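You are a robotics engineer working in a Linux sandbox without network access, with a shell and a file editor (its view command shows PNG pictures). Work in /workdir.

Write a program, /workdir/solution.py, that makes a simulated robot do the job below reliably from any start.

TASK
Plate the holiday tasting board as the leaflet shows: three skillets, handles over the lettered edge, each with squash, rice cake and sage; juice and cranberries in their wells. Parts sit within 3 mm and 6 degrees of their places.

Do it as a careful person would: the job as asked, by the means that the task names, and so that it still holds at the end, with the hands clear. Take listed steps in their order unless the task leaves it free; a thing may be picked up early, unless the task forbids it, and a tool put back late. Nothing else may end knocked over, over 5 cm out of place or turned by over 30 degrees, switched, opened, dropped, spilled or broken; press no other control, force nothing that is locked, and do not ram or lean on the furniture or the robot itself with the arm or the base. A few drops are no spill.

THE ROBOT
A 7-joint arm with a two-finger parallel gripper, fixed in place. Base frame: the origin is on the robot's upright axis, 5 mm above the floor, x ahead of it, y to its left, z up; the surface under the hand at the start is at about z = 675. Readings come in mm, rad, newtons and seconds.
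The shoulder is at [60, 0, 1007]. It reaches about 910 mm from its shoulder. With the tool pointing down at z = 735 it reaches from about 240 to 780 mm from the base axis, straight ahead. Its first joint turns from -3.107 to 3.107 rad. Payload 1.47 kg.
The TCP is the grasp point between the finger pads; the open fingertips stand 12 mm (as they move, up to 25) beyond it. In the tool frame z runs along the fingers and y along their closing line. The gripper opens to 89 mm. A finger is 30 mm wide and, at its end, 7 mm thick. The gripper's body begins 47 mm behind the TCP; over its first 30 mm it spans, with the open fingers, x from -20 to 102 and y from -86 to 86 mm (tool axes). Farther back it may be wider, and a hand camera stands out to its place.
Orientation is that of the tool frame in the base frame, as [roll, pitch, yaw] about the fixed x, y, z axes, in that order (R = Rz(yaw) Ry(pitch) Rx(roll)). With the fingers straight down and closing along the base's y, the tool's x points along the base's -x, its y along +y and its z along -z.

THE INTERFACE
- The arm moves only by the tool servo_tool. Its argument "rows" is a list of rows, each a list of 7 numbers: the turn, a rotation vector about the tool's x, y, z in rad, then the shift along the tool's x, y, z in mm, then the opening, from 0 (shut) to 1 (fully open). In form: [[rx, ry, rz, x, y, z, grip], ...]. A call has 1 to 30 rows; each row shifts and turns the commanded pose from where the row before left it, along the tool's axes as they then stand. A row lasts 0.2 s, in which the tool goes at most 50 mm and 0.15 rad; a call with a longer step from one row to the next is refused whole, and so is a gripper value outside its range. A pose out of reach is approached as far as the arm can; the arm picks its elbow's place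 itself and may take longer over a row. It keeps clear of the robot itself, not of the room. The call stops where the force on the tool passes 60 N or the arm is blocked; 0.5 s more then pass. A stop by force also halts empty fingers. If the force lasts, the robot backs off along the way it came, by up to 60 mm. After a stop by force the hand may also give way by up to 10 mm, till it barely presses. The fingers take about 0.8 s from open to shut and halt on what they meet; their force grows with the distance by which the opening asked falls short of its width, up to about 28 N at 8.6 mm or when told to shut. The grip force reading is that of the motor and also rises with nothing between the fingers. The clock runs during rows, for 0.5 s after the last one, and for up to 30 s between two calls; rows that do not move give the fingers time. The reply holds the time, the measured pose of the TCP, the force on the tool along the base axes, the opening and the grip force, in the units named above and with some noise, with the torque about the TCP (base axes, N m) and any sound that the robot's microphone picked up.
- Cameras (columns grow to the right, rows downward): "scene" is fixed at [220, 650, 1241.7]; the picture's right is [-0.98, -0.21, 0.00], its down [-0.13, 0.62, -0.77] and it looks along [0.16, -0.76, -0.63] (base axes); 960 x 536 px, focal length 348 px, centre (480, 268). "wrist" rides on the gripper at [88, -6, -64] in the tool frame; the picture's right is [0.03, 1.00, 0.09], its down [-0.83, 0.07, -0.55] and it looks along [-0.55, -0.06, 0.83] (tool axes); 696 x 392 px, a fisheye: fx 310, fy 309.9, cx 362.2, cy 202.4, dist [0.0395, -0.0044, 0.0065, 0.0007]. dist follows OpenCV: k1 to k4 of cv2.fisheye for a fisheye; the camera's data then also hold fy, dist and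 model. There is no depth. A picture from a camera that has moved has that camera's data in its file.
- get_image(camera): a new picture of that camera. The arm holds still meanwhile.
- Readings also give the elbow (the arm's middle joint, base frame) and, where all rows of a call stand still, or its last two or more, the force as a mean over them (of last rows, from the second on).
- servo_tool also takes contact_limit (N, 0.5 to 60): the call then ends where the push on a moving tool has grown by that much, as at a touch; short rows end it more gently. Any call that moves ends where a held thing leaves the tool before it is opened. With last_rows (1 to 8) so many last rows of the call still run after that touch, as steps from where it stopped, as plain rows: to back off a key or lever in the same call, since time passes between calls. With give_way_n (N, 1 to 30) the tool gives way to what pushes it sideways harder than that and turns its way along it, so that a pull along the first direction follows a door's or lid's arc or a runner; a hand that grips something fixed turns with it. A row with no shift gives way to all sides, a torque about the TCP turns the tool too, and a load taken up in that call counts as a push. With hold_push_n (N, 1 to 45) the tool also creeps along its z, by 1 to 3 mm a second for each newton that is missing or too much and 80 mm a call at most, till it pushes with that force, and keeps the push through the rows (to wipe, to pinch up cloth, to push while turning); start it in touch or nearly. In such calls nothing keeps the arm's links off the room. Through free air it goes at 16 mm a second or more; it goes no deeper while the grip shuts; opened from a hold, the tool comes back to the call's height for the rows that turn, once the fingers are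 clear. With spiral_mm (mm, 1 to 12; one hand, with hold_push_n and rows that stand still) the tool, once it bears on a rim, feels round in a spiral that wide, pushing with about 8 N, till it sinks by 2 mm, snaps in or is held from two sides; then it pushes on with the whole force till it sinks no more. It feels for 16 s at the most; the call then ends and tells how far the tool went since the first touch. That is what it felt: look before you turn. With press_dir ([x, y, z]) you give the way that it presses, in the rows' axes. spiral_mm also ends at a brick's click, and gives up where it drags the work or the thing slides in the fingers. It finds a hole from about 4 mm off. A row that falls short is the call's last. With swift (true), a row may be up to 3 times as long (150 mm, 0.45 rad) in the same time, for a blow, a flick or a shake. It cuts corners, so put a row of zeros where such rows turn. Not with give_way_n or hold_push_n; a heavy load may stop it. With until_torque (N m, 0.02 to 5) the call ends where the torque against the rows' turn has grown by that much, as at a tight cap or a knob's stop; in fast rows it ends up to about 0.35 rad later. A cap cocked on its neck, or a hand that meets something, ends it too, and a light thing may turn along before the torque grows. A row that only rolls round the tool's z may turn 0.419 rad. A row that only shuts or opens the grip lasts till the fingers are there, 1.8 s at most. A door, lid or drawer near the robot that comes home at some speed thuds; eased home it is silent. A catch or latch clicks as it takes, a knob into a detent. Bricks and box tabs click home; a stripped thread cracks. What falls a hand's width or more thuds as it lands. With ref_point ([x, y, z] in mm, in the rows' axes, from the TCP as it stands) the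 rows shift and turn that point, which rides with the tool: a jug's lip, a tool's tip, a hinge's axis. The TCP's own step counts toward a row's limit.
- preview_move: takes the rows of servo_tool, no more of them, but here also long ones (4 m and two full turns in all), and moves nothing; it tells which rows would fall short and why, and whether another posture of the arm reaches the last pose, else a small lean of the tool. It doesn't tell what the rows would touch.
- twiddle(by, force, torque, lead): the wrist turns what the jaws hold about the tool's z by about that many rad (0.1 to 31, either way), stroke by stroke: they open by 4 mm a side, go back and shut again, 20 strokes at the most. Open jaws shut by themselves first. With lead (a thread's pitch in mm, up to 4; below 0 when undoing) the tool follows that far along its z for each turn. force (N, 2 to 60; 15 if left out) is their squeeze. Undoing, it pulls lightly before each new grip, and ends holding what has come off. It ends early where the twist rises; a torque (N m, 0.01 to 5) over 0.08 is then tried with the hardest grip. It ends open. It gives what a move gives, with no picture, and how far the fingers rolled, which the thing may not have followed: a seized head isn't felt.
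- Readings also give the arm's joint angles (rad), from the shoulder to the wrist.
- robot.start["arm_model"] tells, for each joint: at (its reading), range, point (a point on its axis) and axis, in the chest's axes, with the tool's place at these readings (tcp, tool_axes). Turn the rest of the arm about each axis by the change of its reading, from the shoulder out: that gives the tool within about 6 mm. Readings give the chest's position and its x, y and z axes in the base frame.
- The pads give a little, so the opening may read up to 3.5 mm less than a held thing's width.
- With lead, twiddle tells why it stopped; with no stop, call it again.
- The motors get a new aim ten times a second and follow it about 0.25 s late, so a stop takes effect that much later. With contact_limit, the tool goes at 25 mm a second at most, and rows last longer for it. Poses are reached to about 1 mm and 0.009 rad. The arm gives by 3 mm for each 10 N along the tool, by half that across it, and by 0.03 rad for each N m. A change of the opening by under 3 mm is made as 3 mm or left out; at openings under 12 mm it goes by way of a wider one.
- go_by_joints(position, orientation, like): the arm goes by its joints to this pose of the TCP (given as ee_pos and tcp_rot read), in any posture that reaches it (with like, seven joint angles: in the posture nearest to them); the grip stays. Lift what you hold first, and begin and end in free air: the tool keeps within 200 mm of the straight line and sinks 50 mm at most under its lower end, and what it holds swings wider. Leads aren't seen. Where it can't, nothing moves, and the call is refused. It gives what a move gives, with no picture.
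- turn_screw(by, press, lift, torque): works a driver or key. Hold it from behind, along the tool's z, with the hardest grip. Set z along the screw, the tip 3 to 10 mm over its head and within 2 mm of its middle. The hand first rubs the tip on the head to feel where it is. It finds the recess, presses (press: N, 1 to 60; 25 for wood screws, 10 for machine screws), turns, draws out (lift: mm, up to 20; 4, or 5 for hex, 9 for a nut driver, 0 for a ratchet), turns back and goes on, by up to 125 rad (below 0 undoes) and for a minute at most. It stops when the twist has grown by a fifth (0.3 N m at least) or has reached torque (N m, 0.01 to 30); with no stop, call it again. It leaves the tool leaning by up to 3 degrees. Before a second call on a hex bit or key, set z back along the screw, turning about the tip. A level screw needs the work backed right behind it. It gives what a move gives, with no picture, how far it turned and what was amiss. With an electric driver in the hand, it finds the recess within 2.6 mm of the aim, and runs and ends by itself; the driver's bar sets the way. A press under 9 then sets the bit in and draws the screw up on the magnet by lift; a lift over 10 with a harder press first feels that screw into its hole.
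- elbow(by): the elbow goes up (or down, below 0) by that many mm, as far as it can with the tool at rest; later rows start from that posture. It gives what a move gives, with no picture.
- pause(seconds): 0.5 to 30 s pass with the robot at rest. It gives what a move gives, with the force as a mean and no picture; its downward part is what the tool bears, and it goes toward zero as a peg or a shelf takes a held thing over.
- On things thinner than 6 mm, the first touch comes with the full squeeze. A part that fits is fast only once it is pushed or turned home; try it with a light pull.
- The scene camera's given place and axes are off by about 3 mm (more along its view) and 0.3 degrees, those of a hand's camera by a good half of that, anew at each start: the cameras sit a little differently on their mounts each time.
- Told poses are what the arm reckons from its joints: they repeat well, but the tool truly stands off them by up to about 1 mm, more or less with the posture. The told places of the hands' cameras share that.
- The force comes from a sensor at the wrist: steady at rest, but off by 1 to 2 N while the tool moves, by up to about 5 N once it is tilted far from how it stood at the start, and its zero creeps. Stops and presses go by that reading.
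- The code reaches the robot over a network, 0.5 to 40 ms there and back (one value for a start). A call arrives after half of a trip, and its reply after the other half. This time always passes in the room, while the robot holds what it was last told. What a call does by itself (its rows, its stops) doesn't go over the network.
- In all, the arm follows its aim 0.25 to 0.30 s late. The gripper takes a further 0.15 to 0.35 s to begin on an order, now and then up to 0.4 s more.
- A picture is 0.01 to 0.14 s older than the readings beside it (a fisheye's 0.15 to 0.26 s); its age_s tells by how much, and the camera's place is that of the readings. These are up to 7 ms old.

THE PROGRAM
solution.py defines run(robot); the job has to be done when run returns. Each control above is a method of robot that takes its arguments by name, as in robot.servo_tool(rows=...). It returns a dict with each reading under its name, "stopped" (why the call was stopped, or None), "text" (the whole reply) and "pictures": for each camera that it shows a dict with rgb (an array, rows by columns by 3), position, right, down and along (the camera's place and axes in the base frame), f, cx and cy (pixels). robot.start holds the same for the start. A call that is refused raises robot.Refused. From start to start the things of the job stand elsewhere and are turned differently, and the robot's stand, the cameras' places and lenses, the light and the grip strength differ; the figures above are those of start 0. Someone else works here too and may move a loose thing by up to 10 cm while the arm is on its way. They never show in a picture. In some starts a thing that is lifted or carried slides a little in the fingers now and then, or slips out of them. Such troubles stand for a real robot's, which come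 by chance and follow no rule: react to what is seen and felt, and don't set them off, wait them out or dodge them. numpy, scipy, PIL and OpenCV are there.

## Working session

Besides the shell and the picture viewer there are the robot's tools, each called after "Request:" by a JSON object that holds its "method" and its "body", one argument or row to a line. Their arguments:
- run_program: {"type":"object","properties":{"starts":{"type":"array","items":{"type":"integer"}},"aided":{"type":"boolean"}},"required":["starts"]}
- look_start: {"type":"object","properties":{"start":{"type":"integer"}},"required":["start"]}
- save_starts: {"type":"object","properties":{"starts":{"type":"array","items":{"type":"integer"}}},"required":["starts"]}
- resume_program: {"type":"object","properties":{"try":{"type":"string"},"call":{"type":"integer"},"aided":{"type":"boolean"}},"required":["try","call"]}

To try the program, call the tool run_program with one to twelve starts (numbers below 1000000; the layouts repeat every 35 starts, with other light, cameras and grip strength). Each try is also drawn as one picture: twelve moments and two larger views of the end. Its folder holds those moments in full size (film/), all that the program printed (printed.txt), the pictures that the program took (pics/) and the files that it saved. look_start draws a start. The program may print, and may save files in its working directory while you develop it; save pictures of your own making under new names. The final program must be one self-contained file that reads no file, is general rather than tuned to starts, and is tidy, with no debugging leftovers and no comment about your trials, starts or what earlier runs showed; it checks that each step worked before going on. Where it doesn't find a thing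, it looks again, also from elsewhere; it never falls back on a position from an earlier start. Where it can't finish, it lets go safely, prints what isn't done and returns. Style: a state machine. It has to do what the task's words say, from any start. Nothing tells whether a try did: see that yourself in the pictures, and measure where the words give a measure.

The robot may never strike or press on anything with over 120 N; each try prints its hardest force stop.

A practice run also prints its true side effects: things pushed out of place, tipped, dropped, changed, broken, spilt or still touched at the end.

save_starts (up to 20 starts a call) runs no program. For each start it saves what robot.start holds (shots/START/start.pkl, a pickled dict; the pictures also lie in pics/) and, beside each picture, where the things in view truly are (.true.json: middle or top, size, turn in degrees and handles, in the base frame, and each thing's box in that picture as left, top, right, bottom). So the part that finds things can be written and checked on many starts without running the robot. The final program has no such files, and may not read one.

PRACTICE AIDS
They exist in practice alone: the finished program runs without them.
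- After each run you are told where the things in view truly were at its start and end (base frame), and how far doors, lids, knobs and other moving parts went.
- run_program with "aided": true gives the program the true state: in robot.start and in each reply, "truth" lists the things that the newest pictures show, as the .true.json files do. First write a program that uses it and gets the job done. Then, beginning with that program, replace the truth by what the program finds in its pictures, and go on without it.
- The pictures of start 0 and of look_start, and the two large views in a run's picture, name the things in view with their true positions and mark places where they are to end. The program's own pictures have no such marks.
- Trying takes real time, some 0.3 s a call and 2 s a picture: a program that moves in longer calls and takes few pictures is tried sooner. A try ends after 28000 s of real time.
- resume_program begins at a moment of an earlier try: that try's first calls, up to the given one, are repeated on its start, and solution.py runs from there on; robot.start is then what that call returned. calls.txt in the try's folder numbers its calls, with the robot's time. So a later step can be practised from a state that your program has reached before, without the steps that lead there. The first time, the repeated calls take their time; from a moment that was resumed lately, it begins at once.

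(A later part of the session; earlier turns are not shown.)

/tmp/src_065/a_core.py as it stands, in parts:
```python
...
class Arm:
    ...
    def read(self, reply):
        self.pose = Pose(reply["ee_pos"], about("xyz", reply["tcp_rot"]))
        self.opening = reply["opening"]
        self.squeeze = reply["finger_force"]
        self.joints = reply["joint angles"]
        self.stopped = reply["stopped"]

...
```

Request:
{"method": "run_program", "body": {
  "starts": [310,311,312,313,314,315,316,317,318,319]
}}

```text
start 310: the program ran to its end; ended at 803 s after 564 calls; force stops 0; side effects: none; picture: runs/065_start310/film.png
truly, at the start (base frame, mm): tasting board middle [445.0, 32.0, 730.0], turned 174.0 degrees; mini skillet middle [303.0, -306.0, 730.0], turned 4.0 degrees; small juice bottle middle [628.0, -415.0, 763.0], turned 100.0 degrees; squash slice middle [500.0, 245.0, 732.0], turned -7.0 degrees; rice cake middle [483.0, 310.0, 734.0], turned -93.0 degrees; sage tip middle [463.0, 410.0, 733.0], turned -42.0 degrees; mini skillet middle [411.0, -270.0, 730.0], turned -13.0 degrees; small juice bottle middle [319.0, -202.0, 763.0], turned -148.0 degrees; squash slice middle [564.0, 249.0, 732.0], turned 164.0 degrees; rice cake middle [524.0, 355.0, 734.0], turned -125.0 degrees; sage tip middle [540.0, 420.0, 733.0], turned -34.0 degrees; mini skillet middle [514.0, -372.0, 730.0], turned 3.0 degrees; small juice bottle middle [514.0, -153.0, 763.0], turned -15.0 degrees; squash slice middle [634.0, 264.0, 732.0], turned -124.0 degrees; rice cake middle [611.0, 361.0, 734.0], turned -136.0 degrees; sage tip middle [617.0, 430.0, 733.0], turned -26.0 degrees
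truly, at the end (base frame, mm): tasting board middle [445.0, 32.0, 730.0], turned 174.0 degrees; mini skillet middle [344.0, 94.0, 745.0], turned 177.0 degrees; small juice bottle middle [565.0, -39.0, 777.0], turned 110.0 degrees; squash slice middle [553.0, 49.0, 746.0], turned 31.0 degrees; rice cake middle [553.0, 49.0, 764.0], turned -99.0 degrees; sage tip middle [553.0, 49.0, 783.0], turned -6.0 degrees; mini skillet middle [451.0, 83.0, 745.0], turned 174.0 degrees; small juice bottle middle [440.0, -25.0, 777.0], turned -139.0 degrees; squash slice middle [448.0, 60.0, 746.0], turned -157.0 degrees; rice cake middle [449.0, 61.0, 764.0], turned -130.0 degrees; sage tip middle [448.0, 61.0, 783.0], turned -6.0 degrees; mini skillet middle [555.0, 72.0, 745.0], turned 175.0 degrees; small juice bottle middle [502.0, -32.0, 777.0], turned -7.0 degrees; squash slice middle [343.0, 72.0, 746.0], turned -116.0 degrees; rice cake middle [343.0, 72.0, 764.0], turned -142.0 degrees; sage tip middle [343.0, 72.0, 783.0], turned 174.0 degrees
GRASP: the skillet is not under the fingers
GRASP: the skillet does not stay level in this hold
GRASP: the rice cake did not get there: stopped in row 1: the held thing left the tool; the commanded pose is now the measured one
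The board is plated.

start 311: the program ran to its end; ended at 868 s after 664 calls; force stops 0; side effects: none; picture: runs/065_start311/film.png
truly, at the start (base frame, mm): tasting board middle [570.0, -70.0, 699.0], turned 99.0 degrees; mini skillet middle [447.0, -342.0, 699.0], turned 2.0 degrees; small juice bottle middle [520.0, -541.0, 731.0], turned -40.0 degrees; squash slice middle [468.0, 194.0, 700.0], turned 42.0 degrees; rice cake middle [488.0, 264.0, 702.0], turned -90.0 degrees; sage tip middle [500.0, 343.0, 701.0], turned -60.0 degrees; mini skillet middle [552.0, -343.0, 699.0], turned 5.0 degrees; small juice bottle middle [421.0, -429.0, 731.0], turned -159.0 degrees; squash slice middle [560.0, 189.0, 700.0], turned 10.0 degrees; rice cake middle [542.0, 248.0, 702.0], turned 30.0 degrees; sage tip middle [577.0, 329.0, 701.0], turned -52.0 degrees; mini skillet middle [769.0, -350.0, 699.0], turned 107.0 degrees; small juice bottle middle [581.0, -475.0, 731.0], turned 6.0 degrees; squash slice middle [642.0, 153.0, 700.0], turned -152.0 degrees; rice cake middle [638.0, 227.0, 702.0], turned -108.0 degrees; sage tip middle [654.0, 315.0, 701.0], turned -44.0 degrees
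truly, at the end (base frame, mm): tasting board middle [570.0, -70.0, 699.0], turned 99.0 degrees; mini skillet middle [618.0, -63.0, 713.0], turned 99.0 degrees; small juice bottle middle [536.0, -194.0, 745.0], turned -31.0 degrees; squash slice middle [612.0, -162.0, 714.0], turned 36.0 degrees; rice cake middle [611.0, -162.0, 732.0], turned -96.0 degrees; sage tip middle [611.0, -162.0, 751.0], turned -81.0 degrees; mini skillet middle [633.0, -159.0, 713.0], turned 99.0 degrees; small juice bottle middle [517.0, -79.0, 745.0], turned -150.0 degrees; squash slice middle [598.0, -67.0, 714.0], turned 19.0 degrees; rice cake middle [582.0, 30.0, 732.0], turned 12.0 degrees; sage tip middle [597.0, -66.0, 751.0], turned -80.0 degrees; mini skillet middle [603.0, 33.0, 713.0], turned 99.0 degrees; small juice bottle middle [528.0, -135.0, 745.0], turned 15.0 degrees; squash slice middle [583.0, 30.0, 714.0], turned 157.0 degrees; rice cake middle [597.0, -66.0, 732.0], turned -114.0 degrees; sage tip middle [582.0, 29.0, 751.0], turned -81.0 degrees
CARRY: the skillet has slipped out of the fingers
SEARCH: looking for the skillet
SET_DOWN: the rice cake is no longer in the fingers
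SEARCH: looking for the rice cake
GRASP: the rice cake did not get there: stopped in row 1: the held thing left the tool; the commanded pose is now the measured one
The board is plated.

start 312: the program ran to its end; ended at 816 s after 600 calls; force stops 0; side effects: none; picture: runs/065_start312/film.png
truly, at the start (base frame, mm): tasting board middle [519.0, -96.0, 741.0], turned 105.0 degrees; mini skillet middle [282.0, -338.0, 741.0], turned -33.0 degrees; small juice bottle middle [328.0, -554.0, 771.0], turned 85.0 degrees; squash slice middle [528.0, 141.0, 742.0], turned 120.0 degrees; rice cake middle [525.0, 222.0, 744.0], turned -153.0 degrees; sage tip middle [527.0, 309.0, 743.0], turned -51.0 degrees; mini skillet middle [398.0, -434.0, 741.0], turned -16.0 degrees; small juice bottle middle [351.0, -210.0, 771.0], turned -91.0 degrees; squash slice middle [593.0, 173.0, 742.0], turned 104.0 degrees; rice cake middle [622.0, 249.0, 744.0], turned -58.0 degrees; sage tip middle [615.0, 307.0, 743.0], turned -43.0 degrees; mini skillet middle [576.0, -549.0, 741.0], turned -64.0 degrees; small juice bottle middle [272.0, -521.0, 771.0], turned 173.0 degrees; squash slice middle [685.0, 148.0, 742.0], turned 99.0 degrees; rice cake middle [683.0, 236.0, 744.0], turned -9.0 degrees; sage tip middle [702.0, 305.0, 743.0], turned -35.0 degrees
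truly, at the end (base frame, mm): tasting board middle [519.0, -96.0, 741.0], turned 105.0 degrees; mini skillet middle [593.0, -182.0, 754.0], turned 105.0 degrees; small juice bottle middle [496.0, -228.0, 784.0], turned 85.0 degrees; squash slice middle [571.0, -187.0, 755.0], turned 119.0 degrees; rice cake middle [572.0, -188.0, 771.0], turned -154.0 degrees; sage tip middle [571.0, -187.0, 790.0], turned -75.0 degrees; mini skillet middle [568.0, -83.0, 754.0], turned 104.0 degrees; small juice bottle middle [465.0, -111.0, 784.0], turned -91.0 degrees; squash slice middle [546.0, -89.0, 755.0], turned 103.0 degrees; rice cake middle [546.0, -89.0, 771.0], turned -58.0 degrees; sage tip middle [546.0, -90.0, 790.0], turned -75.0 degrees; mini skillet middle [540.0, 16.0, 754.0], turned 105.0 degrees; small juice bottle middle [481.0, -170.0, 784.0], turned 173.0 degrees; squash slice middle [520.0, 10.0, 755.0], turned 98.0 degrees; rice cake middle [519.0, 10.0, 771.0], turned -10.0 degrees; sage tip middle [520.0, 10.0, 790.0], turned -76.0 degrees
GRASP: the juice bottle has slipped out of the fingers
SEARCH: looking for the juice bottle
The board is plated.

start 313: the program ran to its end; ended at 1279 s after 1115 calls; force stops 0; side effects: none; picture: runs/065_start313/film.png
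truly, at the start (base frame, mm): tasting board middle [552.0, 168.0, 705.0], turned -67.0 degrees; mini skillet middle [479.0, -114.0, 705.0], turned 35.0 degrees; small juice bottle middle [403.0, 95.0, 735.0], turned -16.0 degrees; squash slice middle [432.0, 409.0, 706.0], turned -178.0 degrees; rice cake middle [413.0, 511.0, 708.0], turned 4.0 degrees; sage tip middle [408.0, 559.0, 708.0], turned -36.0 degrees; mini skillet middle [569.0, -267.0, 705.0], turned 41.0 degrees; small juice bottle middle [679.0, -160.0, 735.0], turned 60.0 degrees; squash slice middle [509.0, 436.0, 706.0], turned 74.0 degrees; rice cake middle [521.0, 512.0, 708.0], turned -92.0 degrees; sage tip middle [486.0, 579.0, 708.0], turned -28.0 degrees; mini skillet middle [703.0, -53.0, 705.0], turned -134.0 degrees; small juice bottle middle [607.0, -100.0, 735.0], turned 87.0 degrees; squash slice middle [587.0, 455.0, 706.0], turned 156.0 degrees; rice cake middle [589.0, 515.0, 708.0], turned 101.0 degrees; sage tip middle [564.0, 600.0, 708.0], turned -20.0 degrees
truly, at the end (base frame, mm): tasting board middle [552.0, 168.0, 705.0], turned -67.0 degrees; mini skillet middle [469.0, 241.0, 718.0], turned -67.0 degrees; small juice bottle middle [602.0, 189.0, 749.0], turned -9.0 degrees; squash slice middle [488.0, 250.0, 719.0], turned 174.0 degrees; rice cake middle [413.0, 511.0, 708.0], turned 4.0 degrees; sage tip middle [489.0, 249.0, 755.0], turned -68.0 degrees; mini skillet middle [545.0, 59.0, 718.0], turned -67.0 degrees; small juice bottle middle [556.0, 299.0, 749.0], turned 68.0 degrees; squash slice middle [527.0, 158.0, 719.0], turned 67.0 degrees; rice cake middle [488.0, 249.0, 736.0], turned -100.0 degrees; sage tip middle [527.0, 158.0, 755.0], turned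 -67.0 degrees; mini skillet middle [507.0, 151.0, 718.0], turned -67.0 degrees; small juice bottle middle [579.0, 244.0, 749.0], turned 95.0 degrees; squash slice middle [564.0, 67.0, 719.0], turned 149.0 degrees; rice cake middle [527.0, 159.0, 736.0], turned 77.0 degrees; sage tip middle [564.0, 600.0, 708.0], turned -20.0 degrees
SEARCH: looking for the rice cake
SEARCH: looking for the rice cake
SEARCH: looking for the rice cake
SEARCH: looking for the rice cake
SEARCH: looking for the rice cake
SEARCH: looking for the rice cake
SEARCH: looking for the rice cake
Not done: rice cake 3, sage 3

start 314: the program ran to its end; ended at 778 s after 566 calls; force stops 0; side effects: none; picture: runs/065_start314/film.png
truly, at the start (base frame, mm): tasting board middle [496.0, 160.0, 682.0], turned -75.0 degrees; mini skillet middle [379.0, -118.0, 682.0], turned 5.0 degrees; small juice bottle middle [518.0, -251.0, 712.0], turned -121.0 degrees; squash slice middle [269.0, 391.0, 683.0], turned 36.0 degrees; rice cake middle [249.0, 456.0, 685.0], turned -110.0 degrees; sage tip middle [254.0, 511.0, 684.0], turned -40.0 degrees; mini skillet middle [498.0, -123.0, 682.0], turned 13.0 degrees; small juice bottle middle [593.0, -209.0, 712.0], turned -157.0 degrees; squash slice middle [373.0, 387.0, 683.0], turned 58.0 degrees; rice cake middle [339.0, 468.0, 685.0], turned 96.0 degrees; sage tip middle [338.0, 526.0, 684.0], turned -32.0 degrees; mini skillet middle [632.0, -106.0, 682.0], turned 23.0 degrees; small juice bottle middle [751.0, -46.0, 712.0], turned 101.0 degrees; squash slice middle [442.0, 428.0, 683.0], turned -88.0 degrees; rice cake middle [421.0, 482.0, 685.0], turned 161.0 degrees; sage tip middle [421.0, 542.0, 684.0],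 turned -24.0 degrees
truly, at the end (base frame, mm): tasting board middle [496.0, 160.0, 682.0], turned -75.0 degrees; mini skillet middle [419.0, 248.0, 695.0], turned -74.0 degrees; small juice bottle middle [551.0, 175.0, 725.0], turned -121.0 degrees; squash slice middle [441.0, 254.0, 696.0], turned 37.0 degrees; rice cake middle [440.0, 253.0, 713.0], turned -110.0 degrees; sage tip middle [440.0, 253.0, 731.0], turned -75.0 degrees; mini skillet middle [447.0, 148.0, 695.0], turned -74.0 degrees; small juice bottle middle [534.0, 235.0, 725.0], turned -157.0 degrees; squash slice middle [470.0, 154.0, 696.0], turned 58.0 degrees; rice cake middle [469.0, 153.0, 713.0], turned 97.0 degrees; sage tip middle [469.0, 153.0, 731.0], turned -74.0 degrees; mini skillet middle [475.0, 46.0, 695.0], turned -74.0 degrees; small juice bottle middle [518.0, 296.0, 725.0], turned 101.0 degrees; squash slice middle [497.0, 53.0, 696.0], turned -73.0 degrees; rice cake middle [496.0, 53.0, 713.0], turned 162.0 degrees; sage tip middle [497.0, 52.0, 731.0], turned -74.0 degrees
The board is plated.

start 315: the program ran to its end; ended at 947 s after 693 calls; force stops 0; side effects: none; picture: runs/065_start315/film.png
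truly, at the start (base frame, mm): tasting board middle [550.0, 43.0, 686.0], turned 4.0 degrees; mini skillet middle [447.0, -200.0, 686.0], turned -4.0 degrees; small juice bottle middle [490.0, -288.0, 718.0], turned 100.0 degrees; squash slice middle [431.0, 231.0, 686.0], turned 158.0 degrees; rice cake middle [444.0, 293.0, 688.0], turned -74.0 degrees; sage tip middle [429.0, 372.0, 688.0], turned -42.0 degrees; mini skillet middle [581.0, -206.0, 686.0], turned 2.0 degrees; small juice bottle middle [492.0, -362.0, 718.0], turned -1.0 degrees; squash slice middle [532.0, 252.0, 686.0], turned 39.0 degrees; rice cake middle [500.0, 307.0, 688.0], turned -29.0 degrees; sage tip middle [514.0, 384.0, 688.0], turned -34.0 degrees; mini skillet middle [733.0, -203.0, 686.0], turned -84.0 degrees; small juice bottle middle [766.0, -280.0, 718.0], turned -121.0 degrees; squash slice middle [637.0, 236.0, 686.0], turned 77.0 degrees; rice cake middle [586.0, 335.0, 688.0], turned -52.0 degrees; sage tip middle [599.0, 396.0, 688.0], turned -26.0 degrees
truly, at the end (base frame, mm): tasting board middle [550.0, 43.0, 686.0], turned 4.0 degrees; mini skillet middle [451.0, -14.0, 700.0], turned 3.0 degrees; small juice bottle middle [546.0, 98.0, 732.0], turned 104.0 degrees; squash slice middle [451.0, 8.0, 701.0], turned 166.0 degrees; rice cake middle [452.0, 8.0, 719.0], turned -80.0 degrees; sage tip middle [451.0, 7.0, 738.0], turned 5.0 degrees; mini skillet middle [653.0, 1.0, 700.0], turned 3.0 degrees; small juice bottle middle [485.0, 95.0, 732.0], turned 3.0 degrees; squash slice middle [550.0, 15.0, 701.0], turned 73.0 degrees; rice cake middle [552.0, 16.0, 719.0], turned -36.0 degrees; sage tip middle [552.0, 17.0, 738.0], turned 4.0 degrees; mini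 skillet middle [553.0, -6.0, 700.0], turned 6.0 degrees; small juice bottle middle [425.0, 90.0, 732.0], turned -132.0 degrees; squash slice middle [652.0, 23.0, 701.0], turned 82.0 degrees; rice cake middle [653.0, 23.0, 719.0], turned -62.0 degrees; sage tip middle [653.0, 24.0, 738.0], turned 4.0 degrees
GRASP: the skillet has slipped out of the fingers
SEARCH: looking for the skillet
GRASP: the fingers did not get hold of the skillet
CARRY: the board is not where it was
GRASP: the rice cake did not get there: stopped in row 1: the held thing left the tool; the commanded pose is now the measured one
The board is plated.

start 316: the program ran to its end; ended at 811 s after 595 calls; force stops 0; side effects: none; picture: runs/065_start316/film.png
truly, at the start (base frame, mm): tasting board middle [449.0, -144.0, 674.0], turned -4.0 degrees; mini skillet middle [319.0, -320.0, 674.0], turned 5.0 degrees; small juice bottle middle [280.0, -423.0, 704.0], turned 24.0 degrees; squash slice middle [381.0, 61.0, 675.0], turned 121.0 degrees; rice cake middle [382.0, 142.0, 677.0], turned -21.0 degrees; sage tip middle [406.0, 210.0, 676.0], turned -63.0 degrees; mini skillet middle [431.0, -343.0, 674.0], turned 7.0 degrees; small juice bottle middle [412.0, -526.0, 704.0], turned -25.0 degrees; squash slice middle [460.0, 63.0, 675.0], turned 42.0 degrees; rice cake middle [450.0, 135.0, 677.0], turned 137.0 degrees; sage tip middle [484.0, 192.0, 676.0], turned -55.0 degrees; mini skillet middle [542.0, -337.0, 674.0], turned -13.0 degrees; small juice bottle middle [667.0, -415.0, 704.0], turned 162.0 degrees; squash slice middle [538.0, 36.0, 675.0], turned -143.0 degrees; rice cake middle [522.0, 101.0, 677.0], turned 177.0 degrees; sage tip middle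 [561.0, 174.0, 676.0], turned -47.0 degrees
truly, at the end (base frame, mm): tasting board middle [449.0, -144.0, 674.0], turned -4.0 degrees; mini skillet middle [555.0, -206.0, 687.0], turned -4.0 degrees; small juice bottle middle [454.0, -84.0, 717.0], turned 34.0 degrees; squash slice middle [556.0, -182.0, 688.0], turned 131.0 degrees; rice cake middle [339.0, -167.0, 705.0], turned -25.0 degrees; sage tip middle [339.0, -167.0, 723.0], turned -4.0 degrees; mini skillet middle [337.0, -190.0, 687.0], turned -4.0 degrees; small juice bottle middle [389.0, -80.0, 717.0], turned -15.0 degrees; squash slice middle [339.0, -168.0, 688.0], turned 38.0 degrees; rice cake middle [447.0, -174.0, 705.0], turned 133.0 degrees; sage tip middle [448.0, -174.0, 723.0], turned -4.0 degrees; mini skillet middle [446.0, -198.0, 687.0], turned -4.0 degrees; small juice bottle middle [322.0, -76.0, 717.0], turned 83.0 degrees; squash slice middle [447.0, -175.0, 688.0], turned -147.0 degrees; rice cake middle [557.0, -181.0, 705.0], turned 172.0 degrees; sage tip middle [556.0, -181.0, 723.0], turned -4.0 degrees
CARRY: the squash has slipped out of the fingers
SEARCH: looking for the squash
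The board is plated.

start 317: the program ran to its end; ended at 738 s after 566 calls; force stops 0; side effects: none; picture: runs/065_start317/film.png
truly, at the start (base frame, mm): tasting board middle [582.0, -128.0, 713.0], turned 175.0 degrees; mini skillet middle [410.0, -370.0, 713.0], turned -48.0 degrees; small juice bottle middle [505.0, -652.0, 744.0], turned -18.0 degrees; squash slice middle [495.0, 95.0, 713.0], turned -79.0 degrees; rice cake middle [527.0, 182.0, 715.0], turned -161.0 degrees; sage tip middle [555.0, 260.0, 715.0], turned -68.0 degrees; mini skillet middle [540.0, -414.0, 713.0], turned -23.0 degrees; small juice bottle middle [525.0, -549.0, 744.0], turned 152.0 degrees; squash slice middle [580.0, 79.0, 713.0], turned 42.0 degrees; rice cake middle [619.0, 141.0, 715.0], turned -14.0 degrees; sage tip middle [637.0, 233.0, 715.0], turned -60.0 degrees; mini skillet middle [665.0, -402.0, 713.0], turned 172.0 degrees; small juice bottle middle [411.0, -554.0, 744.0], turned 28.0 degrees; squash slice middle [651.0, 66.0, 713.0], turned 9.0 degrees; rice cake middle [696.0, 112.0, 715.0], turned -175.0 degrees; sage tip middle [718.0, 206.0, 715.0], turned -52.0 degrees
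truly, at the end (base frame, mm): tasting board middle [582.0, -128.0, 713.0], turned 175.0 degrees; mini skillet middle [697.0, -84.0, 726.0], turned 175.0 degrees; small juice bottle middle [708.0, -201.0, 758.0], turned -8.0 degrees; squash slice middle [695.0, -107.0, 727.0], turned -69.0 degrees; rice cake middle [694.0, -108.0, 745.0], turned -166.0 degrees; sage tip middle [695.0, -108.0, 764.0], turned -5.0 degrees; mini skillet middle [588.0, -73.0, 726.0], turned 175.0 degrees; small juice bottle middle [643.0, -194.0, 758.0], turned 161.0 degrees; squash slice middle [586.0, -97.0, 727.0], turned 51.0 degrees; rice cake middle [585.0, -97.0, 745.0], turned -19.0 degrees; sage tip middle [586.0, -97.0, 764.0], turned -5.0 degrees; mini skillet middle [478.0, -63.0, 726.0], turned 174.0 degrees; small juice bottle middle [577.0, -188.0, 758.0], turned 38.0 degrees; squash slice middle [475.0, -88.0, 727.0], turned 18.0 degrees; rice cake middle [476.0, -88.0, 745.0], turned 179.0 degrees; sage tip middle [476.0, -88.0, 764.0], turned -6.0 degrees
The board is plated.

start 318: the program ran to its end; ended at 733 s after 518 calls; force stops 0; side effects: none; picture: runs/065_start318/film.png
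truly, at the start (base frame, mm): tasting board middle [487.0, -75.0, 676.0], turned 9.0 degrees; mini skillet middle [330.0, -379.0, 676.0], turned 29.0 degrees; small juice bottle middle [415.0, -481.0, 705.0], turned 105.0 degrees; squash slice middle [500.0, 205.0, 677.0], turned -180.0 degrees; rice cake middle [515.0, 276.0, 679.0], turned -117.0 degrees; sage tip middle [539.0, 365.0, 678.0], turned -67.0 degrees; mini skillet middle [452.0, -328.0, 676.0], turned -1.0 degrees; small juice bottle middle [727.0, -447.0, 705.0], turned -40.0 degrees; squash slice middle [574.0, 192.0, 677.0], turned 166.0 degrees; rice cake middle [598.0, 248.0, 679.0], turned -69.0 degrees; sage tip middle [612.0, 342.0, 678.0], turned -59.0 degrees; mini skillet middle [581.0, -335.0, 676.0], turned 1.0 degrees; small juice bottle middle [507.0, -420.0, 705.0], turned 5.0 degrees; squash slice middle [634.0, 180.0, 677.0], turned 141.0 degrees; rice cake middle [652.0, 255.0, 679.0], turned -74.0 degrees; sage tip middle [685.0, 320.0, 678.0], turned -51.0 degrees
truly, at the end (base frame, mm): tasting board middle [487.0, -75.0, 676.0], turned 9.0 degrees; mini skillet middle [600.0, -109.0, 689.0], turned 9.0 degrees; small juice bottle middle [478.0, -19.0, 718.0], turned 115.0 degrees; squash slice middle [389.0, -121.0, 690.0], turned 175.0 degrees; rice cake middle [389.0, -120.0, 706.0], turned -123.0 degrees; sage tip middle [389.0, -120.0, 724.0], turned 10.0 degrees; mini skillet middle [496.0, -126.0, 689.0], turned 11.0 degrees; small juice bottle middle [353.0, -39.0, 718.0], turned -120.0 degrees; squash slice middle [595.0, -85.0, 690.0], turned 175.0 degrees; rice cake middle [492.0, -103.0, 706.0], turned -74.0 degrees; sage tip middle [493.0, -103.0, 724.0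], turned 9.0 degrees; mini skillet middle [392.0, -143.0, 689.0], turned 9.0 degrees; small juice bottle middle [416.0, -29.0, 718.0], turned 10.0 degrees; squash slice middle [492.0, -104.0, 690.0], turned 120.0 degrees; rice cake middle [596.0, -87.0, 706.0], turned -79.0 degrees; sage tip middle [596.0, -86.0, 724.0], turned 9.0 degrees
The board is plated.

start 319: the program ran to its end; ended at 740 s after 545 calls; force stops 0; side effects: none; picture: runs/065_start319/film.png
truly, at the start (base frame, mm): tasting board middle [514.0, 73.0, 744.0], turned -81.0 degrees; mini skillet middle [403.0, -259.0, 744.0], turned -140.0 degrees; small juice bottle middle [549.0, -331.0, 775.0], turned 49.0 degrees; squash slice middle [384.0, 339.0, 745.0], turned 152.0 degrees; rice cake middle [378.0, 419.0, 747.0], turned 11.0 degrees; sage tip middle [371.0, 482.0, 746.0], turned -53.0 degrees; mini skillet middle [542.0, -165.0, 744.0], turned -2.0 degrees; small juice bottle middle [506.0, -411.0, 775.0], turned -86.0 degrees; squash slice middle [457.0, 346.0, 745.0], turned 75.0 degrees; rice cake middle [456.0, 423.0, 747.0], turned -6.0 degrees; sage tip middle [455.0, 477.0, 746.0], turned -45.0 degrees; mini skillet middle [665.0, -195.0, 744.0], turned 152.0 degrees; small juice bottle middle [827.0, -190.0, 775.0], turned -93.0 degrees; squash slice middle [537.0, 321.0, 745.0], turned 119.0 degrees; rice cake middle [527.0, 408.0, 747.0], turned 177.0 degrees; sage tip middle [540.0, 472.0, 746.0], turned -37.0 degrees
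truly, at the end (base frame, mm): tasting board middle [514.0, 73.0, 744.0], turned -81.0 degrees; mini skillet middle [450.0, 165.0, 757.0], turned -81.0 degrees; small juice bottle middle [568.0, 81.0, 788.0], turned 59.0 degrees; squash slice middle [472.0, 168.0, 758.0], turned 147.0 degrees; rice cake middle [472.0, 168.0, 776.0], turned 5.0 degrees; sage tip middle [471.0, 167.0, 794.0], turned -81.0 degrees; mini skillet middle [465.0, 65.0, 757.0], turned -81.0 degrees; small juice bottle middle [559.0, 141.0, 788.0], turned -76.0 degrees; squash slice middle [486.0, 68.0, 758.0], turned 69.0 degrees; rice cake middle [486.0, 68.0, 776.0], turned -12.0 degrees; sage tip middle [487.0, 68.0, 794.0], turned -81.0 degrees; mini skillet middle [481.0, -34.0, 757.0], turned -81.0 degrees; small juice bottle middle [549.0, 202.0, 788.0], turned -84.0 degrees; squash slice middle [502.0, -30.0, 758.0], turned 113.0 degrees; rice cake middle [502.0, -31.0, 776.0], turned 172.0 degrees; sage tip middle [502.0, -30.0, 794.0], turned -81.0 degrees
The board is plated.
```

```bash
cd /workdir
python3 - <<'E'
s=open('/workdir/dev/ends.py').read().rstrip()
assert s.endswith('}')
s=s[:-1]+'''\'065':{
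310:"445 32 730 174;344 94 745 177;565 -39 777 110;553 49 746 31;553 49 764 -99;553 49 783 -6;451 83 745 174;440 -25 777 -139;448 60 746 -157;449 61 764 -130;448 61 783 -6;555 72 745 175;502 -32 777 -7;343 72 746 -116;343 72 764 -142;343 72 783 174",
311:"570 -70 699 99;618 -63 713 99;536 -194 745 -31;612 -162 714 36;611 -162 732 -96;611 -162 751 -81;633 -159 713 99;517 -79 745 -150;598 -67 714 19;582 30 732 12;597 -66 751 -80;603 33 713 99;528 -135 745 15;583 30 714 157;597 -66 732 -114;582 29 751 -81",
312:"519 -96 741 105;593 -182 754 105;496 -228 784 85;571 -187 755 119;572 -188 771 -154;571 -187 790 -75;568 -83 754 104;465 -111 784 -91;546 -89 755 103;546 -89 771 -58;546 -90 790 -75;540 16 754 105;481 -170 784 173;520 10 755 98;519 10 771 -10;520 10 790 -76",
314:"496 160 682 -75;419 248 695 -74;551 175 725 -121;441 254 696 37;440 253 713 -110;440 253 731 -75;447 148 695 -74;534 235 725 -157;470 154 696 58;469 153 713 97;469 153 731 -74;475 46 695 -74;518 296 725 101;497 53 696 -73;496 53 713 162;497 52 731 -74",
315:"550 43 686 4;451 -14 700 3;546 98 732 104;451 8 701 166;452 8 719 -80;451 7 738 5;653 1 700 3;485 95 732 3;550 15 701 73;552 16 719 -36;552 17 738 4;553 -6 700 6;425 90 732 -132;652 23 701 82;653 23 719 -62;653 24 738 4",
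316:"449 -144 674 -4;555 -206 687 -4;454 -84 717 34;556 -182 688 131;339 -167 705 -25;339 -167 723 -4;337 -190 687 -4;389 -80 717 -15;339 -168 688 38;447 -174 705 133;448 -174 723 -4;446 -198 687 -4;322 -76 717 83;447 -175 688 -147;557 -181 705 172;556 -181 723 -4",
317:"582 -128 713 175;697 -84 726 175;708 -201 758 -8;695 -107 727 -69;694 -108 745 -166;695 -108 764 -5;588 -73 726 175;643 -194 758 161;586 -97 727 51;585 -97 745 -19;586 -97 764 -5;478 -63 726 174;577 -188 758 38;475 -88 727 18;476 -88 745 179;476 -88 764 -6",
318:"487 -75 676 9;600 -109 689 9;478 -19 718 115;389 -121 690 175;389 -120 706 -123;389 -120 724 10;496 -126 689 11;353 -39 718 -120;595 -85 690 175;492 -103 706 -74;493 -103 724 9;392 -143 689 9;416 -29 718 10;492 -104 690 120;596 -87 706 -79;596 -86 724 9",
319:"514 73 744 -81;450 165 757 -81;568 81 788 59;472 168 758 147;472 168 776 5;471 167 794 -81;465 65 757 -81;559 141 788 -76;486 68 758 69;486 68 776 -12;487 68 794 -81;481 -34 757 -81;549 202 788 -84;502 -30 758 113;502 -31 776 172;502 -30 794 -81"},
}
'''
open('/workdir/dev/ends.py','w').write(s)
E
ls runs/065_start313 runs/065_start313/pics | head -30; ls runs/065_start313/pics | wc -l
```

```text
runs/065_start313:
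calls.txt
film
film.png
pics
printed.txt
solution.py

runs/065_start313/pics:
000_scene.json
000_scene.png
000_wrist.json
000_wrist.png
006_wrist.json
006_wrist.png
009_wrist.json
009_wrist.png
012_wrist.json
012_wrist.png
016_wrist.json
016_wrist.png
019_wrist.json
019_wrist.png
022_wrist.json
022_wrist.png
026_wrist.json
026_wrist.png
029_wrist.json
029_wrist.png
032_wrist.json
620
```

Request:
{"method": "save_starts", "body": {
  "starts": [310,311,312,313,314,315,316,317,318,319]
}}

```text
shots/310: start.pkl, pics/000_scene.true.json, pics/000_wrist.true.json
shots/311: start.pkl, pics/000_scene.true.json, pics/000_wrist.true.json
shots/312: start.pkl, pics/000_scene.true.json, pics/000_wrist.true.json
shots/313: start.pkl, pics/000_scene.true.json, pics/000_wrist.true.json
shots/314: start.pkl, pics/000_scene.true.json, pics/000_wrist.true.json
shots/315: start.pkl, pics/000_scene.true.json, pics/000_wrist.true.json
shots/316: start.pkl, pics/000_scene.true.json, pics/000_wrist.true.json
shots/317: start.pkl, pics/000_scene.true.json, pics/000_wrist.true.json
shots/318: start.pkl, pics/000_scene.true.json, pics/000_wrist.true.json
shots/319: start.pkl, pics/000_scene.true.json, pics/000_wrist.true.json
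```

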